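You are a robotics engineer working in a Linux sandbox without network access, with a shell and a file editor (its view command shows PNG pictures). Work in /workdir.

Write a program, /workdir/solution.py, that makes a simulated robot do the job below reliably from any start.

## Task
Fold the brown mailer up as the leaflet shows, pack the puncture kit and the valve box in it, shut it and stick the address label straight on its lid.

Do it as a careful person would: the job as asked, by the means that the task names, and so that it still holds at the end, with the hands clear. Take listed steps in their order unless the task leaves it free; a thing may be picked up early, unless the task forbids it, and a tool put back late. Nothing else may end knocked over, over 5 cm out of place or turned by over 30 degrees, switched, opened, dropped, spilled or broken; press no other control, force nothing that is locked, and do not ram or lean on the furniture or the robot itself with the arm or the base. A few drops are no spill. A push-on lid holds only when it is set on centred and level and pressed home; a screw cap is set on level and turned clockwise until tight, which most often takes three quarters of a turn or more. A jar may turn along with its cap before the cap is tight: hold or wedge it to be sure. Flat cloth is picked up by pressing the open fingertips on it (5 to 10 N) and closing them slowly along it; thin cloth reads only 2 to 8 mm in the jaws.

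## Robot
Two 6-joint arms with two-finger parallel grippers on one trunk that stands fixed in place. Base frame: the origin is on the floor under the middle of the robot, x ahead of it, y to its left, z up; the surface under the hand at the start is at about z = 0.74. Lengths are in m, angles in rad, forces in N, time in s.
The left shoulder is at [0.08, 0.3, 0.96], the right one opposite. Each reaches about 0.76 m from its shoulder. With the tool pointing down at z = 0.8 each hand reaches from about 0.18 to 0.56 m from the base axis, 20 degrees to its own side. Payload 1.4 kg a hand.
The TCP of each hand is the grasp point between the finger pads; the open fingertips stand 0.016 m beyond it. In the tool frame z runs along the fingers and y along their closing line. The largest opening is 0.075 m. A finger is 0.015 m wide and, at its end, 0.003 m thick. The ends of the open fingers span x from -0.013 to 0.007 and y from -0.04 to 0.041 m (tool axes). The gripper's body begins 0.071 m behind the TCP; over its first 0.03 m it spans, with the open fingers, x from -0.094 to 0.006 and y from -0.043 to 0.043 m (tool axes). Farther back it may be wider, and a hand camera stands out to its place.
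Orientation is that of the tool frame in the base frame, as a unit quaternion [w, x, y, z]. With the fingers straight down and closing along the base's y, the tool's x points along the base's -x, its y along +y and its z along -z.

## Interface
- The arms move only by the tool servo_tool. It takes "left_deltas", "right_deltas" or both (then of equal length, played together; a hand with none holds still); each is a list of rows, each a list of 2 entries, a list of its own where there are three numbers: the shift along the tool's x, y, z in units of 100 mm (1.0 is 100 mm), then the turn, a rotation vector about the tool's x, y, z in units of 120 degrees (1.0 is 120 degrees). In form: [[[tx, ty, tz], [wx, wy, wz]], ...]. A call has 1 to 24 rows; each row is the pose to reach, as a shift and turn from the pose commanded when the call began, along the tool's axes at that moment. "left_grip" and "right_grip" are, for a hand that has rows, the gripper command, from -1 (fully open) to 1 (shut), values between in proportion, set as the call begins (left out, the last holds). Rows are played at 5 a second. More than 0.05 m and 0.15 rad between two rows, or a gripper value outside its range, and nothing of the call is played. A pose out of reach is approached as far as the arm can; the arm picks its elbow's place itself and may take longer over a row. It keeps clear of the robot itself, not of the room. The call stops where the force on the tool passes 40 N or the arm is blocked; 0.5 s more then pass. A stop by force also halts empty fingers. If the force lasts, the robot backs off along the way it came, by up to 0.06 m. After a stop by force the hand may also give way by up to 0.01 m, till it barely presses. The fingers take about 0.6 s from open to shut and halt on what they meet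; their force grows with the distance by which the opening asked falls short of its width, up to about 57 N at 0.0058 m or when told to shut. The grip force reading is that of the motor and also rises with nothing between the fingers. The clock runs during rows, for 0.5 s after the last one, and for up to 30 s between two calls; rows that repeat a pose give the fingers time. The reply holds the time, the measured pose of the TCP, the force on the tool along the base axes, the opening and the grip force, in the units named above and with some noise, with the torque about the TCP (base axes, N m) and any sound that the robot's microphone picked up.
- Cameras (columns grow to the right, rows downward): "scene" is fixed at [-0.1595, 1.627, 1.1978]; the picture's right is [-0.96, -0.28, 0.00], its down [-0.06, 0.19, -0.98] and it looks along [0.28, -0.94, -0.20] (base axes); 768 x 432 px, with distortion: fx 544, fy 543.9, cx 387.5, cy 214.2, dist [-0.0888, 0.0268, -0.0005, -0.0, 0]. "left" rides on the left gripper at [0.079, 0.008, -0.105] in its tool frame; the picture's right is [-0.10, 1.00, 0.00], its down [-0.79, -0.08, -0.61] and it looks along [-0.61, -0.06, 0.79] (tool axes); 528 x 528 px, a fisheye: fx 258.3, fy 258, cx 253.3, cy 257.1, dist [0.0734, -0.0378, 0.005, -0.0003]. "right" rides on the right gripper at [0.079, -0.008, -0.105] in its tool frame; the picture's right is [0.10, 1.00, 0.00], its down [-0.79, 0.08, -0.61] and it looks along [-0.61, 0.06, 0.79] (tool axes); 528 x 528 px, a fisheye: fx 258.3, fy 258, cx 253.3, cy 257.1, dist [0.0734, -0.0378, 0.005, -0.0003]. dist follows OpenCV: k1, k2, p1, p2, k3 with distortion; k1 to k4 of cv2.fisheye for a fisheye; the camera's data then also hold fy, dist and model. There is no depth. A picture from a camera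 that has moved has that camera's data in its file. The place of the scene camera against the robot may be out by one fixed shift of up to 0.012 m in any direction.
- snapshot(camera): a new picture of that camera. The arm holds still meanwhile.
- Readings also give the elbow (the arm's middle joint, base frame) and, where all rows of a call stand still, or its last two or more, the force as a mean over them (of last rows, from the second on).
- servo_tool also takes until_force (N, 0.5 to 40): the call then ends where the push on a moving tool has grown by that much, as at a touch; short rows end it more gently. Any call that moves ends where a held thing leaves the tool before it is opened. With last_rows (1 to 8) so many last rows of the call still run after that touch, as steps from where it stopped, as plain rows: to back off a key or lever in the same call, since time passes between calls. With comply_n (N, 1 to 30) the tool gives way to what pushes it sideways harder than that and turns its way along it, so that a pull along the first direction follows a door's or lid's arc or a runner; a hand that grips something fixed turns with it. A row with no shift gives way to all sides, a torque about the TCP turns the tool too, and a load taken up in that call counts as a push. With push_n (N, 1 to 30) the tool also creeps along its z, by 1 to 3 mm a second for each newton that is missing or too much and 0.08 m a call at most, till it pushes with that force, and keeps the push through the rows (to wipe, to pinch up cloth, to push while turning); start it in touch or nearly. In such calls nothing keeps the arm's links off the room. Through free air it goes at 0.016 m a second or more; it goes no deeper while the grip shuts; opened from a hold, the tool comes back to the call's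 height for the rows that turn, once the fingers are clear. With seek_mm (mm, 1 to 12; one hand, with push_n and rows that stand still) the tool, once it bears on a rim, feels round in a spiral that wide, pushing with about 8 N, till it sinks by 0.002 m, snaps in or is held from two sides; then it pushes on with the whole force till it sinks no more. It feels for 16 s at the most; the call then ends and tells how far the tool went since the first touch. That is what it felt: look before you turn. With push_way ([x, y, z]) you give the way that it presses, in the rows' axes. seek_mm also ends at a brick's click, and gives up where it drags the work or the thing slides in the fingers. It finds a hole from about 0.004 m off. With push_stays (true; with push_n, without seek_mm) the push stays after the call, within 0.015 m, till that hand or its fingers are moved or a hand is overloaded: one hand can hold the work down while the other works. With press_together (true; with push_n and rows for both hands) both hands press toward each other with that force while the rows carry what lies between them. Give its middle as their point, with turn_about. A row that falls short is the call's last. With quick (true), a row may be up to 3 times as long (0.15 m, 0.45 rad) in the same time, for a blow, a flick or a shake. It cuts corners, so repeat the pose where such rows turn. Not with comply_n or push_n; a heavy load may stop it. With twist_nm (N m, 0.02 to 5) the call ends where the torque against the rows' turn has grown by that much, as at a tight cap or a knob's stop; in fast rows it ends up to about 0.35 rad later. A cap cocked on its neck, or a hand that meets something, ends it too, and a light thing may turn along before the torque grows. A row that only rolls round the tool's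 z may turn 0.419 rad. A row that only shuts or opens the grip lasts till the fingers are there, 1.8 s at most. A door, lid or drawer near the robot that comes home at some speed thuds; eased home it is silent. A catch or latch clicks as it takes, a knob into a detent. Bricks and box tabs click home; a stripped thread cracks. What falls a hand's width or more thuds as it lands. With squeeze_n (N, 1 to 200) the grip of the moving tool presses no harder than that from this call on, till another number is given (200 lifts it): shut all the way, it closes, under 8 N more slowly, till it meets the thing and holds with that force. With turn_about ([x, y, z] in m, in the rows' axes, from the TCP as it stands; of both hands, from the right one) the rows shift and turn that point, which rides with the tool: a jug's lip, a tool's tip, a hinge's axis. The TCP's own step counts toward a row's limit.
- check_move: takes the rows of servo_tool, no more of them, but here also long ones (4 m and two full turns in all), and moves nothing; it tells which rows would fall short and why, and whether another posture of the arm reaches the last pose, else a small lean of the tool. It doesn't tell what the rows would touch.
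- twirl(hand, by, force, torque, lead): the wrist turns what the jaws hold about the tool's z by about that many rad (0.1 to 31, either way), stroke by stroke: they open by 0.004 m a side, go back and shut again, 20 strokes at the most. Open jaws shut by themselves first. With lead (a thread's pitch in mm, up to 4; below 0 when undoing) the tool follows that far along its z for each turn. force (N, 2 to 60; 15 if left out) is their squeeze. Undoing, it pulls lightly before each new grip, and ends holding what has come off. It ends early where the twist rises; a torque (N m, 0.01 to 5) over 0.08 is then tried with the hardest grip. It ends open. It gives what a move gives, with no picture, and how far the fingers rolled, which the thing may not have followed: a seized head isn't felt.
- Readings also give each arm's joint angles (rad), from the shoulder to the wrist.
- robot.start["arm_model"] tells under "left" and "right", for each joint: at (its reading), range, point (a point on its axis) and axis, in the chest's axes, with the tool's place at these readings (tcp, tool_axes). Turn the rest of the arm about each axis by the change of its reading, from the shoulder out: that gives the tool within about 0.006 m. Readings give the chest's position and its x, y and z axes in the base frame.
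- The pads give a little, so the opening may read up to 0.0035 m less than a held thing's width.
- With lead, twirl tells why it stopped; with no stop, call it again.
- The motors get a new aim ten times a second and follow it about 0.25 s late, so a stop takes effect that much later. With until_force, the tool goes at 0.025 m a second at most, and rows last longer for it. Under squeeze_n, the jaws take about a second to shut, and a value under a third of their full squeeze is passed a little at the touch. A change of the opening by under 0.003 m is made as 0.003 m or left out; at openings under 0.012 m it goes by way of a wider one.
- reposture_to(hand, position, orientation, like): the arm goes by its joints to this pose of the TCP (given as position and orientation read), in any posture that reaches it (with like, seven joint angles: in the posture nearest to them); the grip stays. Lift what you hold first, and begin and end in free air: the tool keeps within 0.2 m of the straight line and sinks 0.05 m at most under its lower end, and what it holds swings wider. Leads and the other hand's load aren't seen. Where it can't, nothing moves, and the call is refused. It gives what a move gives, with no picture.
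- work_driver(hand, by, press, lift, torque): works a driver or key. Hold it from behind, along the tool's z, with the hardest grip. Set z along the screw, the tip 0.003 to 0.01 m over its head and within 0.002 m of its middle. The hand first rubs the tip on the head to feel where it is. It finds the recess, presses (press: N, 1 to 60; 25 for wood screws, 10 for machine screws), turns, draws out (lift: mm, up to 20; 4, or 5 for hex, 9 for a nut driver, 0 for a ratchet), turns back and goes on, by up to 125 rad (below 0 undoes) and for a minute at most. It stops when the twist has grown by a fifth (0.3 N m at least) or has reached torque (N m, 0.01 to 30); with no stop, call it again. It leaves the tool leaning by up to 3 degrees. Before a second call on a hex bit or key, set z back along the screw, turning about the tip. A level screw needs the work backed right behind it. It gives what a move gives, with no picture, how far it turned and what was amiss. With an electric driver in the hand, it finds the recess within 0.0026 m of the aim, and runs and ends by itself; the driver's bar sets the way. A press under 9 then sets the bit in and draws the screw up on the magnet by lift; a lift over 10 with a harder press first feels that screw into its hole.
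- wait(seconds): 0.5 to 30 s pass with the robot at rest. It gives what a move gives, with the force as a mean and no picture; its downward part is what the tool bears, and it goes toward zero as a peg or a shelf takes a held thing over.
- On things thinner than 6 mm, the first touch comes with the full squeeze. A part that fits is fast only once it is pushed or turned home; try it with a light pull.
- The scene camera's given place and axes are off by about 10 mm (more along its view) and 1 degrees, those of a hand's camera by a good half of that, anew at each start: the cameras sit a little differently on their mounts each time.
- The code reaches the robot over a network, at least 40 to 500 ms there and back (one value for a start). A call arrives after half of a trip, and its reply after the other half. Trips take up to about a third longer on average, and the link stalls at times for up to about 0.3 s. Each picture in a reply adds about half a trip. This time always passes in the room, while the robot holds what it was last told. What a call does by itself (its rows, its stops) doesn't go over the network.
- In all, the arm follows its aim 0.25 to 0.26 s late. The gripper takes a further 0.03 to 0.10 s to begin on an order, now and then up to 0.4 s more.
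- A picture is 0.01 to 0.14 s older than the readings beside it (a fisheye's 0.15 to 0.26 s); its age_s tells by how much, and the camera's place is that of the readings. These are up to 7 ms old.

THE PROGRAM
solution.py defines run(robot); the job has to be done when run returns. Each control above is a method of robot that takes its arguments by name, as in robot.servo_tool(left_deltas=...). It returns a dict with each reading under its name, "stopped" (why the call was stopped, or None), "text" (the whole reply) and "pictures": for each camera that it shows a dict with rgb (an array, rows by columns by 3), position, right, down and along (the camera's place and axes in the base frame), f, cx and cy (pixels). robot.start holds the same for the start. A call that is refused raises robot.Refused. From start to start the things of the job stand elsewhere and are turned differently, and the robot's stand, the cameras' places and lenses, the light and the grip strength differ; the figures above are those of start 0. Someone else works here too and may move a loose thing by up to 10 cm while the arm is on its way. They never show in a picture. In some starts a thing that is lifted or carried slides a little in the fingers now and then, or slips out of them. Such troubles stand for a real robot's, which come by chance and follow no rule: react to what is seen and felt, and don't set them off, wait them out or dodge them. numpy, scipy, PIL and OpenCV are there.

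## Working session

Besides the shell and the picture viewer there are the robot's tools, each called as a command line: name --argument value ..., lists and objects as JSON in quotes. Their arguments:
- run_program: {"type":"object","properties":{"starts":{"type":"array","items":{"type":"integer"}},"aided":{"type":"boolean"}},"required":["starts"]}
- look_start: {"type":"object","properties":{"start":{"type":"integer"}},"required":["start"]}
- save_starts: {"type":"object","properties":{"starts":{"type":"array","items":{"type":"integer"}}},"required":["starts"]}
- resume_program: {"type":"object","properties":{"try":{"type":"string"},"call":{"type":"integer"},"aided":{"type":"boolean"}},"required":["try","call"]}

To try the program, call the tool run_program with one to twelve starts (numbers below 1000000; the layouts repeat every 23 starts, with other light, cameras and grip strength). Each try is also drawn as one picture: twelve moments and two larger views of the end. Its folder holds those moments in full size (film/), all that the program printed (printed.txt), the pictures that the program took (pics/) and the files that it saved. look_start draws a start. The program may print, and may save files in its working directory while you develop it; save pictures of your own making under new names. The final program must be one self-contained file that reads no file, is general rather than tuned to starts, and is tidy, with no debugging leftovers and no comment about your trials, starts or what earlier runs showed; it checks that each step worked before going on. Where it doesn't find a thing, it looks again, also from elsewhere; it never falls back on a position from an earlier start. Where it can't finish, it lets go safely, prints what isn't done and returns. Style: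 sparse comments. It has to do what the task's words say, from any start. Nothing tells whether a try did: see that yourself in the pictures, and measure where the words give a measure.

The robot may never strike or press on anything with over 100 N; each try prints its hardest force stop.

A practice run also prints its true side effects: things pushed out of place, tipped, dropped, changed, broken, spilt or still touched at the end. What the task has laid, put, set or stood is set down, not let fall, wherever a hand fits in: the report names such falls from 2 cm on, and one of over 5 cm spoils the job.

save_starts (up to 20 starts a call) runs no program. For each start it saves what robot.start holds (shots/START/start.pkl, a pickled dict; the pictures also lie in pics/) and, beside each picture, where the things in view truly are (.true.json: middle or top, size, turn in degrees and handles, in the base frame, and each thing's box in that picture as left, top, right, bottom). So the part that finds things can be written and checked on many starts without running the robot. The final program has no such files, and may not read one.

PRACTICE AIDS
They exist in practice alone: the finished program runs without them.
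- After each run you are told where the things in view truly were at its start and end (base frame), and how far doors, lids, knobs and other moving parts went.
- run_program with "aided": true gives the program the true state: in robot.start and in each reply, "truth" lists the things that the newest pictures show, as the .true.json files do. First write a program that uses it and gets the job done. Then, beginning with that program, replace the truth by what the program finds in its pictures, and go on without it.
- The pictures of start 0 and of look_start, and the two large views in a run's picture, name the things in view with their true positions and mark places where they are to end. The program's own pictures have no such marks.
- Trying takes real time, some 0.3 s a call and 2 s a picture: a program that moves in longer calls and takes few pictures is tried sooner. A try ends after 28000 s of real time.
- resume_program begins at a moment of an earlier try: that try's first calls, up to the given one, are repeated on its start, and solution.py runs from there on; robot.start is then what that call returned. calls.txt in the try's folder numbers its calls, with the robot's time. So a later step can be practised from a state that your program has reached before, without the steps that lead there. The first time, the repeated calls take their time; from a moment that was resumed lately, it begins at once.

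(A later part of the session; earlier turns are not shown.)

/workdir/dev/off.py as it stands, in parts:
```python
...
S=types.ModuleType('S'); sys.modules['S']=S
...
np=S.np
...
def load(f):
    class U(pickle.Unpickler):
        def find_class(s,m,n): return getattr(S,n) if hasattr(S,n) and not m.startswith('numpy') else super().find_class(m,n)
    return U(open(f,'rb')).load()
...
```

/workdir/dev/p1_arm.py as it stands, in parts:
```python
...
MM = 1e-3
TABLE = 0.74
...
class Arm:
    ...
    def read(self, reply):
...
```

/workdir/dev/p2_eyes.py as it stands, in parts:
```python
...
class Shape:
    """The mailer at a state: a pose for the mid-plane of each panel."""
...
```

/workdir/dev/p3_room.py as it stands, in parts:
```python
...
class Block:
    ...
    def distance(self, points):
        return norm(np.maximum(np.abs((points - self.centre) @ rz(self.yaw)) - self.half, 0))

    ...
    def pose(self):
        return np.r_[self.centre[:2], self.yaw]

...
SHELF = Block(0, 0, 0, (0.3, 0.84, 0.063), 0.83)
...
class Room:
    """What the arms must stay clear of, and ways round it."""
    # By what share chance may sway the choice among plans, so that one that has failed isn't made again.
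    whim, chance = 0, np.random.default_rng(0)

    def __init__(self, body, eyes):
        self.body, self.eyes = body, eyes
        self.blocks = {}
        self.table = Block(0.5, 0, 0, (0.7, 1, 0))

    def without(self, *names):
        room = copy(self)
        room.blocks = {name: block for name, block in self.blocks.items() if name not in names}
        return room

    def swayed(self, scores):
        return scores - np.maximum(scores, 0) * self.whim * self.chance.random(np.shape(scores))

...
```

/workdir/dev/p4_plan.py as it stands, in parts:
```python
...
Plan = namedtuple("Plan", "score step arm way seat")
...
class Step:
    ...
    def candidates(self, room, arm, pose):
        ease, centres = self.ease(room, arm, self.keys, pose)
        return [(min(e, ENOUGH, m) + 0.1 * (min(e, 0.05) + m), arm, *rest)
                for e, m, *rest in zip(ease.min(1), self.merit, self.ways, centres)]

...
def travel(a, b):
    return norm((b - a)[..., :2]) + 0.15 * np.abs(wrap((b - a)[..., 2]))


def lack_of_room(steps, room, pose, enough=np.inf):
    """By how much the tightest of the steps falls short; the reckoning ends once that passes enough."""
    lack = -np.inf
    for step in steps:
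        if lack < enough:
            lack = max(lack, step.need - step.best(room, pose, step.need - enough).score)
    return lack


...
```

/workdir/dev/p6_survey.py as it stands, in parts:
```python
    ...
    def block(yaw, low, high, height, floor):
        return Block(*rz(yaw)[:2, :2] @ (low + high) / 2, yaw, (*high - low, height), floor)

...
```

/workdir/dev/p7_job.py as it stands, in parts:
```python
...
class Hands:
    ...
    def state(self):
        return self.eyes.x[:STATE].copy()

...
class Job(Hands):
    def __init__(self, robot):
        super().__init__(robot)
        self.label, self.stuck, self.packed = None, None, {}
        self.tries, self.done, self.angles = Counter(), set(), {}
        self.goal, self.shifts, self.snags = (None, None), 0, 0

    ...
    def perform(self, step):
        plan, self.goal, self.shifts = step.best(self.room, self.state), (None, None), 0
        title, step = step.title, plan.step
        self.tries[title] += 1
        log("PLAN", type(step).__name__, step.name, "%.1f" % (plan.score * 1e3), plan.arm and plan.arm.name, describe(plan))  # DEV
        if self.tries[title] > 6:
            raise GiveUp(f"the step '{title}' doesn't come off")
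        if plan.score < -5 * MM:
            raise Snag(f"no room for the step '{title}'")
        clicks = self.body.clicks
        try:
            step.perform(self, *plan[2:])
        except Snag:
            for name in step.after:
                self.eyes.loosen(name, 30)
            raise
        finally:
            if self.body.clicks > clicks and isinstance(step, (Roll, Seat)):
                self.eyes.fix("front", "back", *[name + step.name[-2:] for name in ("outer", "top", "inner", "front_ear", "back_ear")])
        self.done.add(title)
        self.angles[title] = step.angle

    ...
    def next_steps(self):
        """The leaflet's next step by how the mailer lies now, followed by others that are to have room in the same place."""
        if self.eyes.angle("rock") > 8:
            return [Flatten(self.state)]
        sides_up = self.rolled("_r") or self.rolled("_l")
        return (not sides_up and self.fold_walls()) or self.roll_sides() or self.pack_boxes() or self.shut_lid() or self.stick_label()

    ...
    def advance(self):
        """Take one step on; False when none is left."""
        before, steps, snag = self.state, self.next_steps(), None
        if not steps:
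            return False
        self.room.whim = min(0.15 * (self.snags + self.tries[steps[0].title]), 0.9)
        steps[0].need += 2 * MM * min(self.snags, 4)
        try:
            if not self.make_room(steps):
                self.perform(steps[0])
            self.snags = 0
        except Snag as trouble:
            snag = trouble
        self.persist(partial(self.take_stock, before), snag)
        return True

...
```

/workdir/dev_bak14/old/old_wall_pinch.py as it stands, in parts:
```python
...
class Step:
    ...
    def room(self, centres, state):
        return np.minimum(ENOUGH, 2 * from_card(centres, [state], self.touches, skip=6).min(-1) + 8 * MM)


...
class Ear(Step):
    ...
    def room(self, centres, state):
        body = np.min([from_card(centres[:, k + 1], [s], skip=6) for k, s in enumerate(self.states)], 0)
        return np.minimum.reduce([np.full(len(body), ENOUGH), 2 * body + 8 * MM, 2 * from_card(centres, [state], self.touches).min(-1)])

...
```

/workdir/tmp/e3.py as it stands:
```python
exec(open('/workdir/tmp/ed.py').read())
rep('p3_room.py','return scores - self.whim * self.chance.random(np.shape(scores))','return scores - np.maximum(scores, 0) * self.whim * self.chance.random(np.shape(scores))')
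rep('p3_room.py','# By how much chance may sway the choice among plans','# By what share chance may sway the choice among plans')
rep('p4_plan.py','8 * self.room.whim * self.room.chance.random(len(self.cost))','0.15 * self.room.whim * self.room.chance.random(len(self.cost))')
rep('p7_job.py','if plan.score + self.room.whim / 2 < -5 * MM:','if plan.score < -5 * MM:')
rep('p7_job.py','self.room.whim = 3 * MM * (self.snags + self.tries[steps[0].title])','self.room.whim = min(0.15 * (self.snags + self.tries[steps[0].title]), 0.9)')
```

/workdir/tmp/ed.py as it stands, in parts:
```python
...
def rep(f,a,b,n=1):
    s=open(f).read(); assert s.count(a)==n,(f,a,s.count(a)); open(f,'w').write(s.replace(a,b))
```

View /workdir/tmp/b.png

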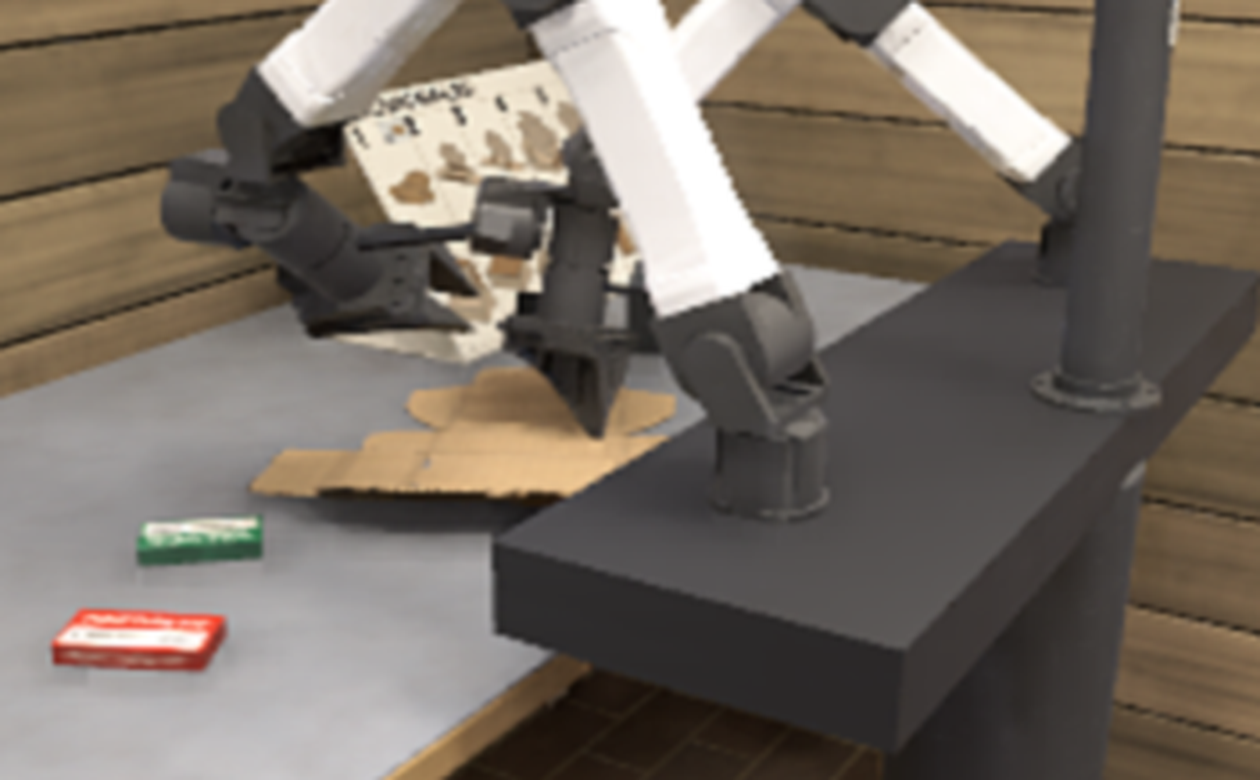

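```bash
cd /workdir/dev; sed -n 420,843p p5_steps.py
```

```text
class Back(Fold):
    need, spots = 0.009, Prise.spots

    def __init__(self, state, angle):
        routes = [[(30, s * 90, 168, 1.5), (60, s * 80, 160, 1.5), (95, s * 45, 155, 1.7), (122, s * 15, 124, 3.5), (140, s * 5, 94, 7), (angle, s * 5, 92, 9)]
                  for s in (-1, 1)]
        super().__init__(state, "back", ["back", "lid", "wing_l", "wing_r"], routes, list(product((-125, -112, 112, 125), (-30, -12))), 17, dwell=20)
        # So far over, the ears bear on the side walls and bend back.
        self.after.update(back_ear_l=-25, back_ear_r=-25)


class Ear(Fold):
    """An ear is pushed low down and with the very fingertip, or its wall would bend instead."""
    need = 0.014

    def __init__(self, state, name, angle):
        self.wall = NAMES[PARENT[INDEX[name]]]
        x, y = 123 * (1 if name.endswith("_r") else -1), 75 * (1 if self.wall == "back" else -1)
        route = [(0, x, y, 1), (80, x, 1.05 * y, 1.3), (angle, x, y, 1.5)]
        super().__init__(state, name, [name], [route], list(product((-45, -20, 0, 20, 45), (-30, 0, 25))), 12, dwell=3)
        self.after[self.wall] = deg(self.states[-1][2 + INDEX[self.wall]])

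    def bent(self, state, angle):
        return bent(state, **{self.name: angle, self.wall: deg(state[2 + INDEX[self.wall]]) - 6 * np.sin(rad(min(angle, 90)))})

    def leading(self, state, lead):
        return np.maximum(0.012 + 2 * lead, 0.009 + 0.2 * lead) + 0.04 * np.sin(state[2 + INDEX[self.name]]) ** 4


class Wing(Fold):
    """A lid wing is pushed round while the other hand pinches the tuck flap."""
    spots = [(0.36, 0.03, -92)]

    def __init__(self, state, name, angle):
        s = 1 if name.endswith("_r") else -1
        super().__init__(state, name, [name], [[(0, s * 106, y, 2.5), (angle, s * 108, y, 3)] for y in (190, 205)], [(s * 25, 250), (s * 45, 250)], 6, dwell=8)

    def holder(self, seats, press):
        return Pinch(self.states[:1], "tuck", seats, press, squeeze=30)


class Roll(Step):
    """The side is swung up by its end; with the jaws astride it, the inner wall is turned down and pinched home."""
    # Outer, top and inner crease angles; the hand's lean; the jaws' gap; the force.
    RISE = ((5, 6, 5, 42, 0, 1), (14, 16, 10, 42, 0, 2), (30, 23, 11, 42, 10, 2), (50, 21, 9, 42, 30, 2), (70, 18, 7, 42, 50, 2),
            (90, 18, 7, 42, 66, 3), (92, 36, 13, 38, 68, 4))
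    OVER = ((91, 61, 13, 24, 66, 4), (90, 80, 23, 14, 58, 4), (90, 91, 42, 7, 47, 4), (90, 92, 58, 2, 35, 4), (90, 92, 70, 0, 26, 3))
    spots = [(0.42, 0.04, -90), (0.42, 0.16, -90), (0.38, 0.275, -68), (0.47, 0.18, -60)]

    def __init__(self, state, end):
        self.name, parts = "inner" + end, [name + end for name in ("outer", "top", "inner")]
        self.rest = [deg(state[2 + INDEX[part]]) for part in parts]
        self.flat, self.sprung, marks = self.rest[0] < 9, sum(self.rest) > 120, np.array(self.RISE + self.OVER)
        self.marks = marks[marks[:, :3].sum(1) > (250 if sum(self.rest) > 250 else 200 if self.sprung else sum(self.rest) + 5)]
        self.first = (*self.rest, *(np.interp(sum(self.rest), marks[:, :3].sum(1), marks[:, k]) for k in (3, 4)), 0)
        ways, some = sides(0 if end == "_r" else 180, (-15, -5, 5), range(-30, 41, 10)), self.marks[::-2]
        keys = stacked([stacked(self.under(way)[1:2] + [self.at(way, *mark) for mark in some]) for way in ways])
        room = 8 * MM + 2 * from_card(hand_balls(*keys[:3]), [state], parts + ["front_ear" + end, "back_ear" + end], skip=6).min(-1)
        states = [bent(state, front=90, **dict(zip(parts, mark))) for mark in (self.rest, *some)]
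        self.offer(ways, keys, states, np.minimum(room, ENOUGH) - 1e-4 * np.abs([way.pitch for way in ways]))
        self.hold, self.after = handle([state] + states, 12), dict.fromkeys(parts, 88)

    def under(self, way):
        if self.flat:
            return [way.key(216, 14, 38), way.key(210, 3, 38), way.key(187, 3, 38)]
        if sum(self.rest) > 250:
            return [way.key(78, z, 0, 30, finger=0) for z in (75, 60, 30)]
        if self.sprung:
            # The outer finger stands the wall up again.
            points = [vec(83.2, CARD / 2) + 42 * polar(angle) + np.interp(angle, (30, 60), (9, 2)) * polar(angle - 90)
                      for angle in np.linspace(self.rest[0], 92, 4)]
            return [way.key(*point, 30, 70) for point in [points[0] + vec(4, 0) + off * polar(60) for off in (35, 0)] + points]
        return [self.at(way, *self.first, off=off) for off in (14, 8, 0)]

    def at(self, way, outer, top, inner, lean, gap, force, off=0):
        """The inner finger behind the side's end: the edge bears on the finger till the fingertip bears on the card."""
        slopes = np.cumsum((outer, top, inner))
        edge = vec(83.2, CARD / 2) + polar(slopes) @ (55.1, 6.8, 53.5) + CARD / 2 * polar(slopes[-1] - 90)
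        slope = max(slopes[-1], 99 - lean)
        point = edge - np.interp(slope, (140, 230), (13, 10)) * polar(slope) + (off + np.interp(slope, (100, 230), (2.5, 0))) * polar(slope - 90)
        return way.key(*point, lean, gap, force * polar(slope + 90), -1)

    def do(self, job, arm, way, seat):
        holder, clicks = job.room.other(arm), job.body.clicks
        job.done.discard("seat top" + self.name[-2:])
        job.approach(arm, self.under(way)[0])
        job.follow(arm, self.under(way)[1:2], 0.02)
        held = partial(self.hold.at, seat, self.hold.stood(job.state, self.hold.angle))
        job.follow(holder, [held(lift=34 * self.flat)], 0.04, 1)
        job.follow(arm, self.under(way)[2:], 0.02)
        job.follow(holder, [held(), held(press=12)], 0.03, 1)
        for mark in self.marks:
            job.follow(arm, [self.at(way, *mark)], 0.05)
            if mark[1] < 40 and norm(arm.tip - arm.aim[0]) > 0.014 * job.tries[self.title]:
                job.body.play({arm: [arm.pose]}, 0.04)
                raise Snag("the side won't come up")
        job.follow(arm, [way.key(75, 11, 0, 28, finger=0)], 0.02)
        for force, u in ((18, 77), (30, 79)):
            job.squeeze(arm, force)
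            job.follow(arm, [way.key(u, 14, 0, 10, finger=0)], 0.02, 1, rest=3)
        # A light pinch that slips down the wall draws the tabs into their slots.
        gap = arm.gap / MM + 0.6
        for attempt in range(4):
            if job.body.clicks > clicks:
                break
            if attempt:
                job.unclasp(arm, 14)
                job.follow(arm, [way.key(79, 24, 0, 14, finger=0)], 0.03)
            job.unclasp(arm, gap)
            squeeze = arm.squeeze
            for z, force in ((14, 4), (10, 9), (12, 0)):
                job.follow(arm, [way.key(79, z, 0, gap, (0, -force), finger=0)], 0.02)
            gap += 0.3 if squeeze > 10 else -0.3
        job.unclasp(arm, 28)
        job.leave(arm, 60 * MM * UP)


class Seat(Step):
    """The fingertips, set across a rolled wall's top, press its tabs home."""

    def __init__(self, state, end):
        self.name, self.x = "top" + end, 79 if end == "_r" else -79
        self.after = {name + end: 90 for name in ("outer", "top", "inner")}
        ways = [tool(heading, pitch, lean) for heading, pitch, lean in product((0, 180), (-8, 0, 8), range(-40, 41, 10))]
        keys = stacked([stacked([self.at(R, 72), self.at(R, 58, 22)]) for R in ways])
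        self.offer(ways, keys, [state] * 2, np.minimum(2 * from_card(hand_balls(*keys[:3]), [state], skip=3).min(1), ENOUGH)
                   - 0.01 * (1 + keys.R[:, 0, 2, 2]))

    def at(self, R, z, force=0):
        return Key(vec(self.x, -8, z) * MM, R, 0.0, wrench(-force * UP))

    def do(self, job, arm, way, seat):
        job.approach(arm, self.at(way, 70))
        job.follow(arm, [self.at(way, 58, force) for force in (0, 20)], 0.02, rest=3)
        job.leave(arm)


Grip = namedtuple("Grip", "spot flip pitch along skew")


class Move(Step):
    """A small box is taken by its long sides and set down at one of the spots (centre, axes, cost), given in the mailer's frame."""
    need, LIFT = 0.008, 19
    # The hand's pitch, how far off the box's middle it grips (mm), and by how much its jaws are askew.
    PLAIN, AWKWARD = list(product((-15, 0, 15, 30), (0, -12), [0])), list(product((-30, -15, 0, 15), (-22, 0, 22), (-20, 0, 20)))

    def __init__(self, state, name, block, spots, height, grips):
        self.name, self.block, self.height = name, block, height
        self.lying = self.spot(state, *block.pose)
        ways = [Grip(spot, flip, *grip) for spot, flip, grip in product(spots, (0, 180), grips)]
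        keys = stacked([stacked([self.at_start(way, 50), self.at_start(way), self.at_end(way, height), self.at_end(way, wider=8)]) for way in ways])
        room = 6 * MM + 2 * from_card(hand_balls(*keys[:3]), [state], skip=3).min(1)
        costs = [way.spot[2] + 1e-4 * abs(way.along) + 4e-4 * abs(way.skew) for way in ways]
        self.offer(ways, keys, [state] * 4, np.minimum(room, 0.03) - costs, len(ways))

    @staticmethod
    def spot(state, x, y, yaw, cost=0):
        return rz(-state[2]) @ vec(x - state[0], y - state[1], 8 * MM), rz(yaw - state[2]), cost

    def key(self, way, centre, R, gap, push=0):
        tip = centre + R @ vec(way.along, 0, 6 * np.sin(rad(abs(way.pitch))) - 6) * MM
        return Key(tip, R @ tool(way.skew, way.pitch), gap, wrench(-push * UP))

    def at_start(self, way, lift=0):
        return self.key(way, self.lying[0] + lift * MM * UP, self.lying[1] @ rz(rad(way.flip)), WIDE)

    def at_end(self, way, lift=0, wider=0, push=0):
        centre, R, _ = way.spot
        return self.key(way, centre + lift * MM * (UP - R[:, 0] / 5), R, 2 * self.block.half[1] + wider * MM, push)

    def frames(self, pose):
        """Wherever the mailer might be put, the box stays where it is."""
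        return np.array([self.states[0][:3]] * 2 + [pose[:3]] * 2)

    def best(self, room, pose, least=-1):
        return super().best(room.without(self.name), pose, least)

    def sight(self, job, view, within=0.03):
        """Find the box in a view from close by; it is to be where it is believed."""
        block, believed = find_box([view], self.name, job.room.table), job.room.blocks[self.name]
        if block is None:
            raise Missing(self.name)
        block.yaw = believed.yaw + wrap(2 * (block.yaw - believed.yaw)) / 2
        job.room.blocks[self.name] = block
        log("  sight", self.name, (block.pose - believed.pose) * (1e3, 1e3, deg(1)))  # DEV
        if travel(block.pose, believed.pose) > within:
            raise Moved(self.name)
        self.block, self.lying = block, self.spot(job.state, *block.pose)

    def in_hand(self, job, arm, way, gripped):
        """The way, corrected for where along the jaws the box now sits; gripped is the view when they shut on it."""
        view, block = job.eyes.view(arm, cargo=True), copy(self.block)
        view.p, view.R = gripped.p, gripped.R
        share = block.trace(view, box_colour(view, self.name), 0.05, (20, 12, 8, 5, 3), 2 * MM)
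        slid = (block.centre - self.block.centre) @ rz(self.block.yaw + rad(way.flip))[:, 0] / MM
        log("  in hand", share, slid)  # DEV
        self.check_grip(arm, way)
        return way._replace(along=way.along - slid * (share > 0.5))

    def check_grip(self, arm, way):
        if not -7 < (arm.gap - 2 * self.block.half[1]) / MM < 7 + abs(way.skew) / 2:
            raise Missing(self.name)

    def reach(self, job, arm, way):
        """Bring the open jaws down round the box, once it is seen to lie still and to leave them room."""
        planned = self.block.pose
        self.sight(job, job.approach(arm, self.at_start(way, 50)))
        self.sight(job, job.eyes.view(arm), 0.012)
        low = inverse(arm.side, *placed(self.at_start(way, 10), job.state))
        if travel(planned, self.block.pose) > 0.008 and job.room.without(self.name).clearance(arm, low, WIDE) < 0:
            raise Moved(self.name)
        for lift in (30, 15, 0):
            job.follow(arm, [self.at_start(way, lift)], 0.04)
            job.body.settle(arm)
            if norm(arm.tip - arm.aim[0]) > 7 * MM:
                job.follow(arm, [self.at_start(way, 50)], 0.04)
                raise Snag(f"something is in the way of the {self.name}")

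    def do(self, job, arm, way, seat):
        self.reach(job, arm, way)
        job.squeeze(arm, 9)
        self.check_grip(arm, way)
        gripped = job.eyes.view(arm)
        arm.cargo, arm.taken = (job.room.blocks.pop(self.name).frame() - arm.aim[0]) @ arm.aim[1], arm.aim
        job.follow(arm, [self.at_start(way, self.LIFT)], 0.04, 1)
        job.bring(arm, self.at_end(way, self.height), 0.14)
        way = self.in_hand(job, arm, way, gripped)
        job.follow(arm, [self.at_end(way, self.height - 5)], 0.03, 1)
        job.body.settle(arm, within=1.5 * MM)
        job.follow(arm, [self.at_end(way, 10), self.at_end(way, push=2)], 0.04, 1)
        job.unclasp(arm, arm.gap / MM + 9)
        centre, R = placed(Key(*way.spot[:2], 0, 0), job.state)
        job.room.blocks[self.name] = Block(*centre[:2], np.arctan2(R[1, 0], R[0, 0]), 2 * self.block.half)
        job.follow(arm, [self.at_end(way, max(self.height, 50), 9)], 0.05)
        job.unclasp(arm, 75)
        self.sight(job, job.eyes.view(arm))


class Pack(Move):
    """A box goes into one half of the mailer, the hand leaning off the side wall and the lid."""
    spots = [(0.42, 0.08, -90)]

    def __init__(self, state, name, block, x):
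        spot = vec(x, 6, 15) * MM, rz(np.pi / 2) @ rx(rad(-10 * np.sign(x))), 0
        super().__init__(state, name, block, [spot], 80, product((20, 25, 30, 35), (0, -12), [0]))


class Crease(Pinch):
    """The tuck flap is pinched and swung forward, with a push back that spares the lid's crease."""
    spots = [(0.4, 0.03, -120), (0.4, -0.03, -60)]

    def __init__(self, state, angle):
        self.name, self.wall, self.squeeze, self.after = "tuck", None, 30, {"lid": 0, "tuck": spring_back(angle) + 6}
        self.marks = np.linspace(deg(state[[2 + INDEX["lid"], 2 + INDEX["tuck"]]]), (-3, angle), 6)
        ways = list(product([(x, 256) for x in (-20, 0, 20)], (1, -1), range(-40, 41, 10)))
        states = [state] + [bent(state, lid=lid, tuck=tuck) for lid, tuck in self.marks[1::2]]
        keys = stacked([stacked([self.at(way, state, 40, 36)] + [self.at(way, s) for s in states[1:]]) for way in ways])
        centres = hand_balls(*keys[:3])
        room = np.min([from_card(centres[:, k], [s], ["tuck"], skip=3) for k, s in enumerate(states)], 0)
        self.offer(ways, keys, states, 2 * room - 1e-4 * np.abs([way[2] for way in ways]))
        self.hold = on_side_wall(states)

    def do(self, job, arm, way, seat):
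        self.grip(job, arm, way)
        keys = [self.at(way, bent(job.state, lid=lid, tuck=tuck))._replace(push=wrench((0, 1.2, -1.5))) for lid, tuck in self.marks]
        for key in keys[1:]:
            job.follow(arm, [key], 0.05, 1)
        job.dwell(3)
        job.eyes.expect(6, **self.after)
        job.follow(arm, keys[-2:-1], 0.05, 1)
        self.release(job, arm, way)


class Shut(Step):
    """A fingertip turns the tuck flap down; the jaws close on it and the lid as on a wedge, take that into the mailer, and press the lid home."""
    name, after = "lid", {"lid": 88, "tuck": 90}
    HINGE, LID, SHANK, TUCK = vec(-61.5, 56.5), 119.7, 33, 120
    # While the wedge is let go: the lid's angle, the hand's lean, the jaws' gap and the force on the lid.
    HOME = ((76, 27, 40, 3), (79, 13, 48, 3), (83, 0, 58, 4), (91, 0, 68, 8))
    need, spots = 0.012, [(0.38, 0.03, -95), (0.4, 0.18, -140), (0.4, -0.15, -40)]

    def __init__(self, state):
        self.rest = lid, tuck = deg(state[2 + np.array([INDEX["lid"], INDEX["tuck"]])])
        self.marks = [(lid + np.clip(45 - lid, 0, 16) * t ** 0.5, tuck + t * (self.TUCK - tuck)) for t in (0.2, 0.45, 0.7, 0.95)]
        ways, marks = sides(-90, (-25, 0, 25), range(-30, 41, 10)), [self.rest, self.marks[-1], (55, self.TUCK), (74, self.TUCK), (90, 92)]
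        keys = stacked([stacked([self.on_tuck(way, *self.rest, 14), self.on_tuck(way, *marks[1]), self.wedge(way, 55),
                                 self.wedge(way, 74), self.on_lid(way, *self.HOME[-1])]) for way in ways])
        centres, states = hand_balls(*keys[:3]), [bent(state, lid=lid, tuck=tuck) for lid, tuck in marks]
        room = np.min([from_card(centres[:, k], [state], skip=8) for k, state in enumerate(states)], 0)
        self.offer(ways, keys, states, np.minimum(2 * room - 0.012, ENOUGH) - 1e-4 * np.abs([way.pitch for way in ways]))
        self.hold = on_side_wall(states)

    def lean(self, lid):
        return lid + self.TUCK / 2 - 90

    def on_tuck(self, way, lid, tuck, off=0):
        """The force is the one that bends both creases so far from their rest."""
        shank = self.SHANK * polar(90 - lid - tuck) + (CARD / 2 + off) * polar(180 - lid - tuck)
        levers = np.array([self.LID * polar(90 - lid) + shank, shank])
        push = np.linalg.solve(levers[:, ::-1] * (1, -1), (185, 170) * np.minimum((vec(lid, tuck) - self.rest) / (18, 48), 1))
        return way.key(*self.HINGE + levers[0], self.lean(self.marks[-1][0]), 46, push)

    def wedge(self, way, lid):
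        lever = self.LID * polar(90 - lid) - self.SHANK * polar(90 - self.lean(lid))
        return way.key(*self.HINGE + lever, self.lean(lid), 34, (0, -230 / max(lever[0], 55)), 0)

    def on_lid(self, way, lid, lean, gap, force):
        return way.key(*self.HINGE + (self.LID - self.SHANK - 4) * polar(90 - lid) + CARD / 2 * polar(180 - lid), lean, gap, (0, -force), -1)

    def tuck_in(self, job, arm, way):
        job.follow(arm, [self.on_tuck(way, *self.rest)], 0.02)
        for mark in self.marks:
            job.follow(arm, [self.on_tuck(way, *mark)], 0.03)
        job.squeeze(arm, 10, 34)
        job.eyes.moved(5 * MM, 3)
        for lid in np.linspace(self.marks[-1][0], 74, 7):
            job.follow(arm, [self.wedge(way, lid)], 0.04)
            if norm(arm.tip - arm.aim[0]) > 0.022:
                job.body.play({arm: [arm.pose]}, 0.04)
                raise Snag("the lid won't go down")
        for mark in self.HOME:
            job.follow(arm, [self.on_lid(way, *mark)], 0.03, squeeze_n=200)
        job.dwell(5)

    def do(self, job, arm, way, seat):
        job.approach(arm, self.on_tuck(way, *self.rest, 14))
        try:
            self.tuck_in(job, arm, way)
        finally:
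            job.unclasp(arm, 75)
            job.leave(arm, -0.06 * arm.aim[1][:, 2])


class Dab(Step):
    """Both fingertips press on the shut lid, at one place after another."""
    after = {"lid": 90}

    def __init__(self, state, name, points, force, gap):
        self.name, self.points, self.force, self.gap = name, points, force, gap
        ways = [tool(heading, pitch) for heading, pitch in product((90, -90), (-15, 0, 15, 30))]
        keys = stacked([stacked([self.at(R, points[0], 25), self.at(R, points[-1], 0, force)]) for R in ways])
        self.offer(ways, keys, [state] * 2, ENOUGH - 0.01 * (1 + keys.R[:, 0, 2, 2]))

    def at(self, R, point, lift, force=0):
        return stylus((*point, TOP + lift), R, -force * UP)._replace(gap=self.gap * MM)

    def do(self, job, arm, way, seat):
        job.approach(arm, self.at(way, self.points[0], 25))
        for point in self.points:
            job.follow(arm, [self.at(way, point, lift, force) for lift, force in ((9, 0), (0, 0), (0, self.force))], 0.03, rest=3)
            if point is self.points[-1]:
                job.dwell(10)
            job.follow(arm, [self.at(way, point, lift) for lift in (0, 9)], 0.04)
        job.leave(arm)


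class Label(Step):
    """The label's free end is lifted on one finger and pinched; it is peeled off and laid down from its far end."""
    name, ACROSS, FAR, FREE = "label", 18, -58.5, 96

    def __init__(self, state, label):
        self.label, self.state = label, state
        self.hold = Press([state], [(self.ACROSS + x, y) for x in (-20, 0) for y in (5, 20)], 10, TOP)

    def at_feeder(self, way, u, z, gap=0):
        key, turn = way[0].key(u, z, way[1], gap), rz(self.label.yaw - self.state[2])
        origin = rz(-self.state[2]) @ (self.label.centre - vec(*self.state[:2], TABLE)) - 0.075 * UP
        return key._replace(tip=origin + turn @ key.tip, R=turn @ key.R)

    def at_lid(self, way, slope, lift=0, back=0, gap=0):
        """The hand with the label's far end on the lid and its chord at this slope."""
        bend = rad(90 - way[2] - slope)
        u, z = vec(self.FAR + back, TOP + lift) + self.FREE * (1 - 0.09 * bend ** 2) * polar(slope)
        key = way[0].key(u, z, way[2], gap)
        return key._replace(tip=key.tip + vec(self.ACROSS * MM, 0, 0))

    def best(self, room, pose, least=-1):
        self.state = np.r_[pose[:3], self.state[3:]]
        ways = list(product(sides(-90, (0,), (-30, -20, -10, 0, 10, 20, 30)), (22, 30), (35, 45)))
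        keys = stacked([stacked([self.at_feeder(way, 55, 63, 36), self.at_feeder(way, 0, 190), self.at_lid(way, 55), self.at_lid(way, 8)]) for way in ways])
        self.offer(ways, keys, [self.state] * 4, ENOUGH + 1e-4 * np.array([lean + laying - 75 - abs(side.pitch) for side, lean, laying in ways]))
        return super().best(room.without("feeder"), pose, least)

    def sight(self, job, arm):
        view = job.eyes.view(arm)
        share = self.label.trace(view, view.glow, 0.2, height_sd=4 * MM)
        log("  label", share, self.label.centre * 1e3, deg(self.label.yaw))  # DEV
        if share < 0.5:
            raise Missing("label")
        self.state = job.state

    def peel(self, job, arm, way):
        self.state = job.state
        job.room.go(arm, *placed(self.at_feeder(way, 68, 110, 36), self.state), 36 * MM)
        self.sight(job, arm)
        job.follow(arm, [self.at_feeder(way, 66, 85, 36)], 0.03)
        job.body.settle(arm)
        self.sight(job, arm)
        job.follow(arm, [self.at_feeder(way, 63, 66, 36), self.at_feeder(way, 55, 63, 36)], 0.02)
        job.body.settle(arm, within=MM)
        job.follow(arm, [self.at_feeder(way, 50, 70, 36), self.at_feeder(way, 44, 84, 36)], 0.02)
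        job.squeeze(arm, 24)
        job.follow(arm, [self.at_feeder(way, u, z) for u, z in ((28, 105), (15, 135), (0, 165), (0, 190))], 0.04, 1)
        arm.cargo = vec(*product((-0.038, 0, 0.038), [0], (0.02, 0.06, 0.1))) @ ry(rad(way[0].pitch))
        peek(); job.eyes.view(arm); log(TRUTH["address label"])  # DEV

    def lay(self, job, arm, way):
        slope = 90 - way[2] + 8
        job.bring(arm, self.at_lid(way, slope, 40), 0.08)
        job.follow(arm, [self.at_lid(way, slope, 8)], 0.03, 1)
        job.body.settle(arm, within=MM)
        job.follow(arm, [self.at_lid(way, angle) for angle in (slope, 45, 35, 25, 15, 8)], 0.03, 1)
        peek(); job.eyes.view(arm); log(TRUTH["address label"])  # DEV

    def perform(self, job, arm, way, seat):
        holder = job.room.other(arm)
        job.park(holder)
        self.peel(job, arm, way)
        self.lay(job, arm, way)
        self.hold.take(job, holder, seat)
        job.unclasp(arm, 16)
        job.follow(arm, [self.at_lid(way, 8, 0, back, 16) for back in (0, 50)], 0.02)
        job.park(arm)
        self.hold.release(job, holder, seat)
```

```bash
cd /workdir/dev; sed -n 78,146p p5_steps.py; sed -n 110,175p p2_eyes.py; cat e19.py x_common.py build.sh; cat /workdir/tmp/ed.py
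```

```text
    def take(self, job, arm, way):
        self.grip(job, arm, way)
        if self.wall:
            angles = np.linspace(job.eyes.angle(self.wall), self.angle, 3)
            job.follow(arm, [self.at(way, self.stood(job.state, angle), press=3) for angle in angles], 0.03, 1)
            job.eyes.expect(3, **{self.wall: self.angle})
        else:
            job.follow(arm, [self.at(way, job.state, press=self.force)], 0.03, 1)

    def release(self, job, arm, way):
        job.follow(arm, [self.at(way, job.state)], 0.03, 1)
        job.unclasp(arm, 40)
        job.follow(arm, [self.at(way, job.state, 40, 40)], 0.05)
        job.eyes.expect(**{self.wall or self.name: None})
        job.eyes.moved(2 * MM, 1)

    def do(self, job, arm, way, seat):
        self.take(job, arm, way)
        job.dwell(2)
        self.release(job, arm, way)


def handle(states, force=0):
    """The front wall is held a little short of upright, or a side's top would come down on it."""
    return Pinch(states, "front", [(x, -88) for x in (-45, -25, 0, 25, 45)], force, "front", 86.5)


def on_side_wall(states):
    return Press(states, list(product((-81, 81), (-35, 0, 35))), 14, TOP, TILTS[np.abs(TILTS[:, 0, 0]) < 0.5])


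class Slide:
    """A fingertip of each hand bears on the flat card and takes it along a way."""
    POINTS = {"base": [(x, y) for x in (-62, 62) for y in (-42, 42)], "back": [(-45, 90), (45, 90)],
              "lid": [(x, y) for x in (-50, 50) for y in (150, 212)],
              "outer_l": [(-115, -35), (-115, 35)], "outer_r": [(115, -35), (115, 35)]}
    LEANS = np.array([tool(*a) for a in product(range(-90, 91, 30), (-15, 0, 20, 35), (-25, 0, 25))])

    def __init__(self, room, state, poses):
        self.poses = poses
        flat = [name for name in self.POINTS if (np.abs(state[3:-1][MOVES_WITH[INDEX[name]][1:]]) < rad(10)).all()]
        points = vec(*[(*point, CARD) for name in flat for point in self.POINTS[name]])
        if state[2 + INDEX["lid"]] > rad(60):
            points = vec(*product((-68, 68), (-46, 46), [TOP]))
        some, found = poses[np.linspace(0, len(poses) - 1, 5).astype(int)], []
        for arm in room.body.arms:
            keys = self.keys(arm, points[:, None, None], self.LEANS[:, None], some)
            ease, _, centres = ease_at(room, arm, keys, some)
            ease = np.minimum(ease, 2 * room.on_table(centres[..., 0, :])).min(-1)
            ease = np.minimum(ease, 0.03) - 0.03 * (1 + self.LEANS[:, 2, 2])
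            k = np.repeat(np.arange(len(points)), 12), np.argsort(-ease, 1)[:, :12].ravel()
            card = 2 * from_card(hand_balls(keys.tip[k], keys.R[k], 0.0), [state], skip=3).min(-1) + 4 * MM
            found.append((points[k[0]], self.LEANS[k[1]], np.minimum(ease[k], card), centres[k]))
        left, right = found
        lever = norm(left[0][:, None] - right[0]) * MM
        score = np.minimum(np.minimum.outer(left[2], right[2]), (lever - 0.13) / 2)
        for j in np.argsort(-score.max(0)):
            score[:, j] = np.min([score[:, j]] + [apart(left[3][:, k], right[3][j, k]) for k in range(len(some))], 0)
        best = np.unravel_index(room.swayed(score).argmax(), score.shape)
        self.score, self.seats = score[best], [(hand[0][k], hand[1][k]) for hand, k in zip(found, best)]

    @staticmethod
    def keys(arm, point, lean, poses):
        """The hand keeps its bearing to the arm while the card turns under it."""
        reach = placed(Key(point * MM, DOWN, 0, 0), poses)[0] - foot(arm.side)
        return stylus(point, rz(np.arctan2(reach[..., 1], reach[..., 0]) - poses[..., 2]) @ lean, -9 * UP)

    def do(self, job):
        arms = job.body.arms

def blank_panels():
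    """name: (parent, point on the crease, its axis, outline), in mm on the flat blank."""
    def both(half):
        return half + [(-x, y) for x, y in half[::-1]]

    panels = {
        "base": (None, None, None, both([(83.2, -61.5), (83.2, 61.5)])),
        "front": ("base", (0, -61.5), (-1, 0), both([(12, -116.5), (80, -116.5), (80, -61.5)])),
        "back": ("base", (0, 61.5), (1, 0), both([(80, 61.5), (80, 116.5)])),
        "lid": ("back", (0, 116.5), (1, 0), both([(72.5, 116.5), (72.5, 236.2)])),
        "tuck": ("lid", (0, 236.2), (1, 0), both([(68, 236.2), (68, 266), (62.3, 278.4), (50, 283.8)])),
    }
    ear = [(80, 64), (136.7, 64), (136.7, 100.5), (111, 112.8), (80, 114.8)]
    sides = {
        "front_ear": ("front", 80, [(x, -y) for x, y in ear[::-1]]),
        "back_ear": ("back", 80, ear),
        "outer": ("base", 83.2, [(83.2, -61.5), (138.3, -61.5), (138.3, 61.5), (83.2, 61.5)]),
        "top": ("outer", 138.3, [(138.3, -59.5), (145.1, -59.2), (145.1, 59.2), (138.3, 59.5)]),
        "inner": ("top", 145.1, [(145.1, -59.2), (198.6, -56.5), (198.6, 56.5), (145.1, 59.2)]),
        "wing": ("lid", 72, [(72, 120), (82, 124), (94, 132.3), (106.8, 149), (117.8, 170), (118, 213), (72, 229.3)]),
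    }
    for s, end in ((1, "_r"), (-1, "_l")):
        for name, (parent, x, outline) in sides.items():
            panels[name + end] = (parent + end * (parent in sides), (s * x, 0), (0, -s),
                                  [(s * x, y) for x, y in outline[::s]])
    return panels


PANELS = blank_panels()
NAMES = list(PANELS)
# The state is x, y, yaw, the crease angles, and how far the whole is rocked about the back crease.
INDEX = {name: k for k, name in enumerate(NAMES + ["rock"])}
STATE = 2 + len(INDEX)
PARENT = [INDEX.get(PANELS[name][0]) for name in NAMES]
OUTLINES = [np.array(PANELS[name][3]) * MM for name in NAMES]
MOVES_WITH = np.eye(len(NAMES), dtype=bool)
for _k, _parent in enumerate(PARENT[1:], 1):
    MOVES_WITH[_k] |= MOVES_WITH[_parent]


def beyond_outline(k, points):
    along = unit(np.roll(OUTLINES[k], -1, 0) - OUTLINES[k])
    normal = np.c_[along[:, 1], -along[:, 0]]
    return (points @ normal.T - (OUTLINES[k] * normal).sum(1)).max(-1)


def edge_samples():
    """Points along each panel's outline, the outward way at each, and whether the card is cut there."""
    samples = []
    for k, outline in enumerate(OUTLINES):
        joined = [j for j, parent in enumerate(PARENT) if parent == k or j == PARENT[k]]
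        for a, b in zip(outline, np.roll(outline, -1, 0)):
            notch = NAMES[k] == "front" and abs(a[0] + b[0]) < MM and abs(a[0]) < 20 * MM
            count = 0 if notch else int(norm(b - a) / (5 * MM))
            for point in a + (np.arange(count)[:, None] + 0.5) / max(count, 1) * (b - a):
                cut = min(beyond_outline(j, point) for j in joined) > MM
                samples.append((k, [*point, 0], unit(vec(b[1] - a[1], a[0] - b[0], 0)), cut))
    return map(np.array, zip(*samples))


EDGE_PANEL, EDGE_POINT, EDGE_OUT, EDGE_CUT = edge_samples()
CONTOURS = [np.vstack([np.linspace((*a, 0), (*b, 0), int(norm(b - a) / 0.02) + 1, endpoint=False)
                       for a, b in zip(outline, np.roll(outline, -1, 0))]) for outline in OUTLINES]
# Visible edge points; along is a millimetre of the edge in the picture, and plain tells that the table lies behind.
Edges = namedtuple("Edges", "panel points pixels normal along plain")
def main():
    try:
        if not RESUME: J.persist(J.survey); J.persist(J.calibrate); mark("cal"); J.n = 0
        if not hasattr(J, "stuck"): J.stuck = None
        for _ in range(STOP):
            J.n = getattr(J, "n", 0) + 1
            if J.n > 70 or not J.advance(): break
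            mark("m%d" % J.n)
        J.persist(J.let_go); print("done", J.n, J.undone(), J.stuck)
    except Exception as e:
        import traceback; log(traceback.format_exc()); print("FAILED", repr(e))


RESUME = None


RESUME = None
def tilt(R): return "b", np.round(-R[:, 2], 2).tolist(), "cam", np.round(R[:, 0], 2).tolist()
def describe(plan):
    def d(w):
        if w is None: return ""
        if isinstance(w, Key): return f"{np.round(w.tip.reshape(-1, 3)[0] * 1e3)} {hpl(w.R.reshape(-1, 3, 3)[0])}"
        if isinstance(w, Grip): return str(w[1:])
        if isinstance(w, tuple) and len(w) == 2 and isinstance(w[0], Key): return " ".join("%d/%d/%d" % hpl(R) for R in w[0].R[::2])
        if isinstance(w, np.ndarray): return str(hpl(w))
        if hasattr(w, "__dict__"): return str([v for k, v in vars(w).items() if np.isscalar(v)])
        return str([d(v) if hasattr(v, "__dict__") else v for v in w])
    return d(plan.way) + " seat " + d(plan.seat)
def hpl(R):
    h, l, p = Rotation.from_matrix(R @ DOWN.T).as_euler("ZXY", degrees=True); return round(h), round(-p), round(l)
def errors(job):
    x = job.eyes.x; t = true_pose() if "brown mailer" in TRUTH else x[:3]
    bad = {k: (round(job.eyes.angle(k)), round(TRUTH[k]["now"])) for k in NAMES[1:] if k in FRESH and abs(job.eyes.angle(k) - TRUTH[k]["now"]) > 2.5}
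    return "off", (x[:2] - t[:2]) * 1e3, "%.1f" % deg(wrap(x[2] - t[2])), bad
def report(job, share, views=()):
    log("  fit %.2f" % share, [int(v.expected.sum()) for v in views], *errors(job))
def sync(job, before, share):
    if TRUTH: peek()
    log("  SEEN %.2f" % share, job.state[:3] * (1e3, 1e3, deg(1)), {k: round(job.eyes.angle(k)) for k, i in list(INDEX.items())[1:] if abs(job.eyes.angle(k) - deg(before[2 + i])) > 2}, *errors(job), "clicks", job.body.clicks)
    true = bent(job.state, **{k: TRUTH[k]["now"] for k in NAMES[1:] if k in TRUTH})
    pickle.dump(dict(sync=true, seen=job.state, before=before, truth=dict(TRUTH)), open("s_%04d.pkl" % CALLS[0], "wb"))
def record(eyes, view, picture):
    if not CALLS[0]: return
    d = {k: v for k, v in vars(view).items() if k not in ("rgb", "arm", "clear", "backdrop")}
    pickle.dump(dict(view=d, side=view.arm.side, mount=view.arm.mount, png=cv2.imencode(".png", np.asarray(picture["rgb"]))[1], clear=np.packbits(view.clear),
                     x=eyes.x, P=eyes.P, truth=dict(TRUTH), fresh=list(FRESH), why=sys._getframe(2).f_code.co_name), open("v_%04d.pkl" % CALLS[0], "wb"))
def peek(camera="scene"):
    B.hear(B.robot.snapshot(camera=camera))
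def mark(name):
    J.body.robot = None
    for v in E.lens.values(): v.rgb = None
    import sys, types
    m = sys.modules.setdefault(Job.__module__, types.ModuleType(Job.__module__))
    for k, v in list(globals().items()):
        if isinstance(v, type) and not hasattr(m, k): setattr(m, k, v)
    pickle.dump((CALLS[0], J, dict(TRUTH), dict(LASTT)), open(name + ".pkl", "wb"))
    J.body.robot = SPY
    log("MARK", name, CALLS[0])
def run(robot):
    global B, E, J, SPY
    SPY = Spy(robot)
    if RESUME:
        import base64, io
        class U(pickle.Unpickler):
            def find_class(s, m, n): return globals()[n] if n in globals() and not m.startswith("numpy") else super().find_class(m, n)
        CALLS[0], J, t, l = U(io.BytesIO(base64.b64decode(RESUME))).load()
        TRUTH.update(t); LASTT.update(l); J.body.robot = SPY
    else:
        J = Job(SPY)
    B, E = J.body, J.eyes
    try: main()
    finally: pickle.dump(REC, open('rec.pkl', 'wb'))
#!/bin/bash
# build.sh main.py [run start mark]
cd /workdir/dev
cat p1_arm.py p0_dev.py p[2-9]_*.py x_common.py $1 > ../solution.py
if [ -n "$2" ]; then f=$(ls ../runs/$(printf %03d $2)_start$3/$4.pkl); echo "RESUME = '$(base64 -w0 $f)'" >> ../solution.py; echo $f; grep -h "MARK $4 " $(dirname $f)/log.txt; fi
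echo "STOP = ${STOP:-99}" >> ../solution.py
python3 -c "import ast;ast.parse(open('../solution.py').read())"
import os; os.chdir('/workdir/dev')
def sub(f,a,b,new):
    s=open(f).read(); assert s.count(a)==1,(f,a,s.count(a)); i=s.index(a); j=s.index(b,i) if b else len(s)
    open(f,'w').write(s[:i]+new+s[j:])
def rep(f,a,b,n=1):
    s=open(f).read(); assert s.count(a)==n,(f,a,s.count(a)); open(f,'w').write(s.replace(a,b))
```

```bash
cd /workdir/dev; cat > /workdir/tmp/e1.py <<'EOF'
exec(open('/workdir/tmp/ed.py').read())
rep('p4_plan.py','''    def best(self, room, pose, least=-1):
        """The plan with most room; below least, its score is only an upper bound."""
        found = [way for arm in room.body.arms for way in self.candidates(room, arm, pose)]
        best, seats = Plan(-1, self, None, None, None), {}
        for score, arm, way, worker in sorted([(room.swayed(f[0]), *f[1:]) for f in found], key=lambda f: -f[0])[:10]:
            seat = None
''','''    def headroom(self, room, pose):
        """The room that the card itself has where it is off the table."""
        points = np.vstack([contour for state in self.states for contour in Shape(np.r_[pose[:3], state[3:]]).contours])
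        points = points[points[:, 2] > TABLE + 0.02]
        return np.min([SHELF.distance(points) - 0.035] + [block.distance(points) + 2 * MM for block in room.blocks.values()], initial=1)

    def best(self, room, pose, least=-1):
        """The plan with most room; below least, its score is only an upper bound."""
        found = [way for arm in room.body.arms for way in self.candidates(room, arm, pose)]
        best, seats, headroom = Plan(-1, self, None, None, None), {}, self.headroom(room, pose)
        for score, arm, way, worker in sorted([(room.swayed(f[0]), *f[1:]) for f in found], key=lambda f: -f[0])[:10]:
            score, seat = min(score, headroom), None
''')
rep('p4_plan.py','''    lack = -np.inf
    for step in steps:''','''    lack = -np.inf if room.shunned is None else 0.01 - travel(room.shunned, pose[:3]) / 6
    for step in steps:''')
rep('p3_room.py','''    whim, chance = 0, np.random.default_rng(0)
''','''    whim, chance = 0, np.random.default_rng(0)
    # A pose of the mailer at which the next step keeps failing.
    shunned = None
''')
rep('p7_job.py','''        self.tries, self.done, self.angles = Counter(), set(), {}''','''        self.tries, self.done, self.angles, self.places = Counter(), set(), {}, {}''')
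rep('p7_job.py','''        self.tries[title] += 1
''','''        self.tries[title] += 1
        self.places[title] = self.state[:3]
''')
rep('p7_job.py','''        self.room.whim = min(0.15 * (self.snags + self.tries[steps[0].title]), 0.9)
''','''        tries = self.tries[steps[0].title]
        self.room.whim = min(0.15 * (self.snags + tries), 0.9)
        self.room.shunned = self.places[steps[0].title] if tries in (3, 5) else None
''')
rep('e19.py','''        if not hasattr(J, "stuck"): J.stuck = None''','''        if not hasattr(J, "places"): J.places = {}''')
EOF
python3 /workdir/tmp/e1.py; ./build.sh e19.py; for s in 23 25 26 27 30 31 32 35 39 42; do grep -h "^PLAN" ../runs/082_start$s/log.txt | awk '{print $2"_"$3}' | grep -v "^Slide\|^Carry" | sort | uniq -c | awk '$1>1{printf "%s:%s ",$2,$1}'; echo; done
cat > /workdir/tmp/t31.py <<'EOF'
exec(open('/workdir/dev/off.py').read())
for s in (23,25,26,27,28,30,31,32,35,39,42):
    out=[]
    for f in sorted(glob.glob(f'/workdir/runs/082_start{s}/m*.pkl'),key=lambda f:int(f.split('/m')[-1][:-4])):
        J=load(f)[1]; S.J,S.B,S.E=J,J.body,J.eyes
        steps=J.next_steps()
        for st in steps or []:
            if isinstance(st,S.Either): st=st.steps[0]
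            if isinstance(st,S.Label): st.states=[st.state]
            h=st.headroom(J.room,J.state)
            if h<0.022: out.append((f.split('/')[-1][:-4],st.title,round(h*1e3)))
    print(s,out,flush=True)
EOF
timeout 570 python3 /workdir/tmp/t31.py
```

```text
Pack_valve:2 aside_puncture:3 
Pack_valve:2 
Prise_front:2 Tilt_back:5 

Wing_wing_r:2 aside_valve:2 

Back_back:2 Pinch_back_ear_l:2 Tilt_back:2 


aside_puncture:2 
23 [('m1', 'tilt back', 21), ('m1', 'front front', 2), ('m1', 'back back', 2), ('m2', 'tilt back', 20), ('m2', 'front front', 2), ('m2', 'back back', 2), ('m3', 'tilt back', 2), ('m3', 'back back', 21), ('m4', 'tilt back', 2), ('m27', 'wing wing_l', 20), ('m28', 'crease tuck', 20), ('m29', 'crease tuck', 16), ('m30', 'shut lid', 17), ('m30', 'label label', 17), ('m31', 'shut lid', 15), ('m31', 'label label', 15), ('m32', 'dab lid', 14), ('m33', 'label label', 15), ('m34', 'dab label', 15)]
25 [('m1', 'tilt back', 12), ('m1', 'front front', 11), ('m2', 'flatten rock', 12), ('m3', 'front front', 7)]
26 []
27 []
28 [('m1', 'tilt back', -35), ('m1', 'front front', 11), ('m1', 'back back', -11), ('m2', 'tilt back', -19), ('m3', 'tilt back', -21), ('m4', 'tilt back', -20), ('m5', 'tilt back', -17), ('m6', 'tilt back', -19), ('m7', 'tilt back', -19), ('m8', 'tilt back', -19), ('m9', 'tilt back', -20), ('m10', 'tilt back', -21)]
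30 [('m3', 'tilt back', 5), ('m4', 'tilt back', 4), ('m5', 'flatten rock', 7)]
31 []
```

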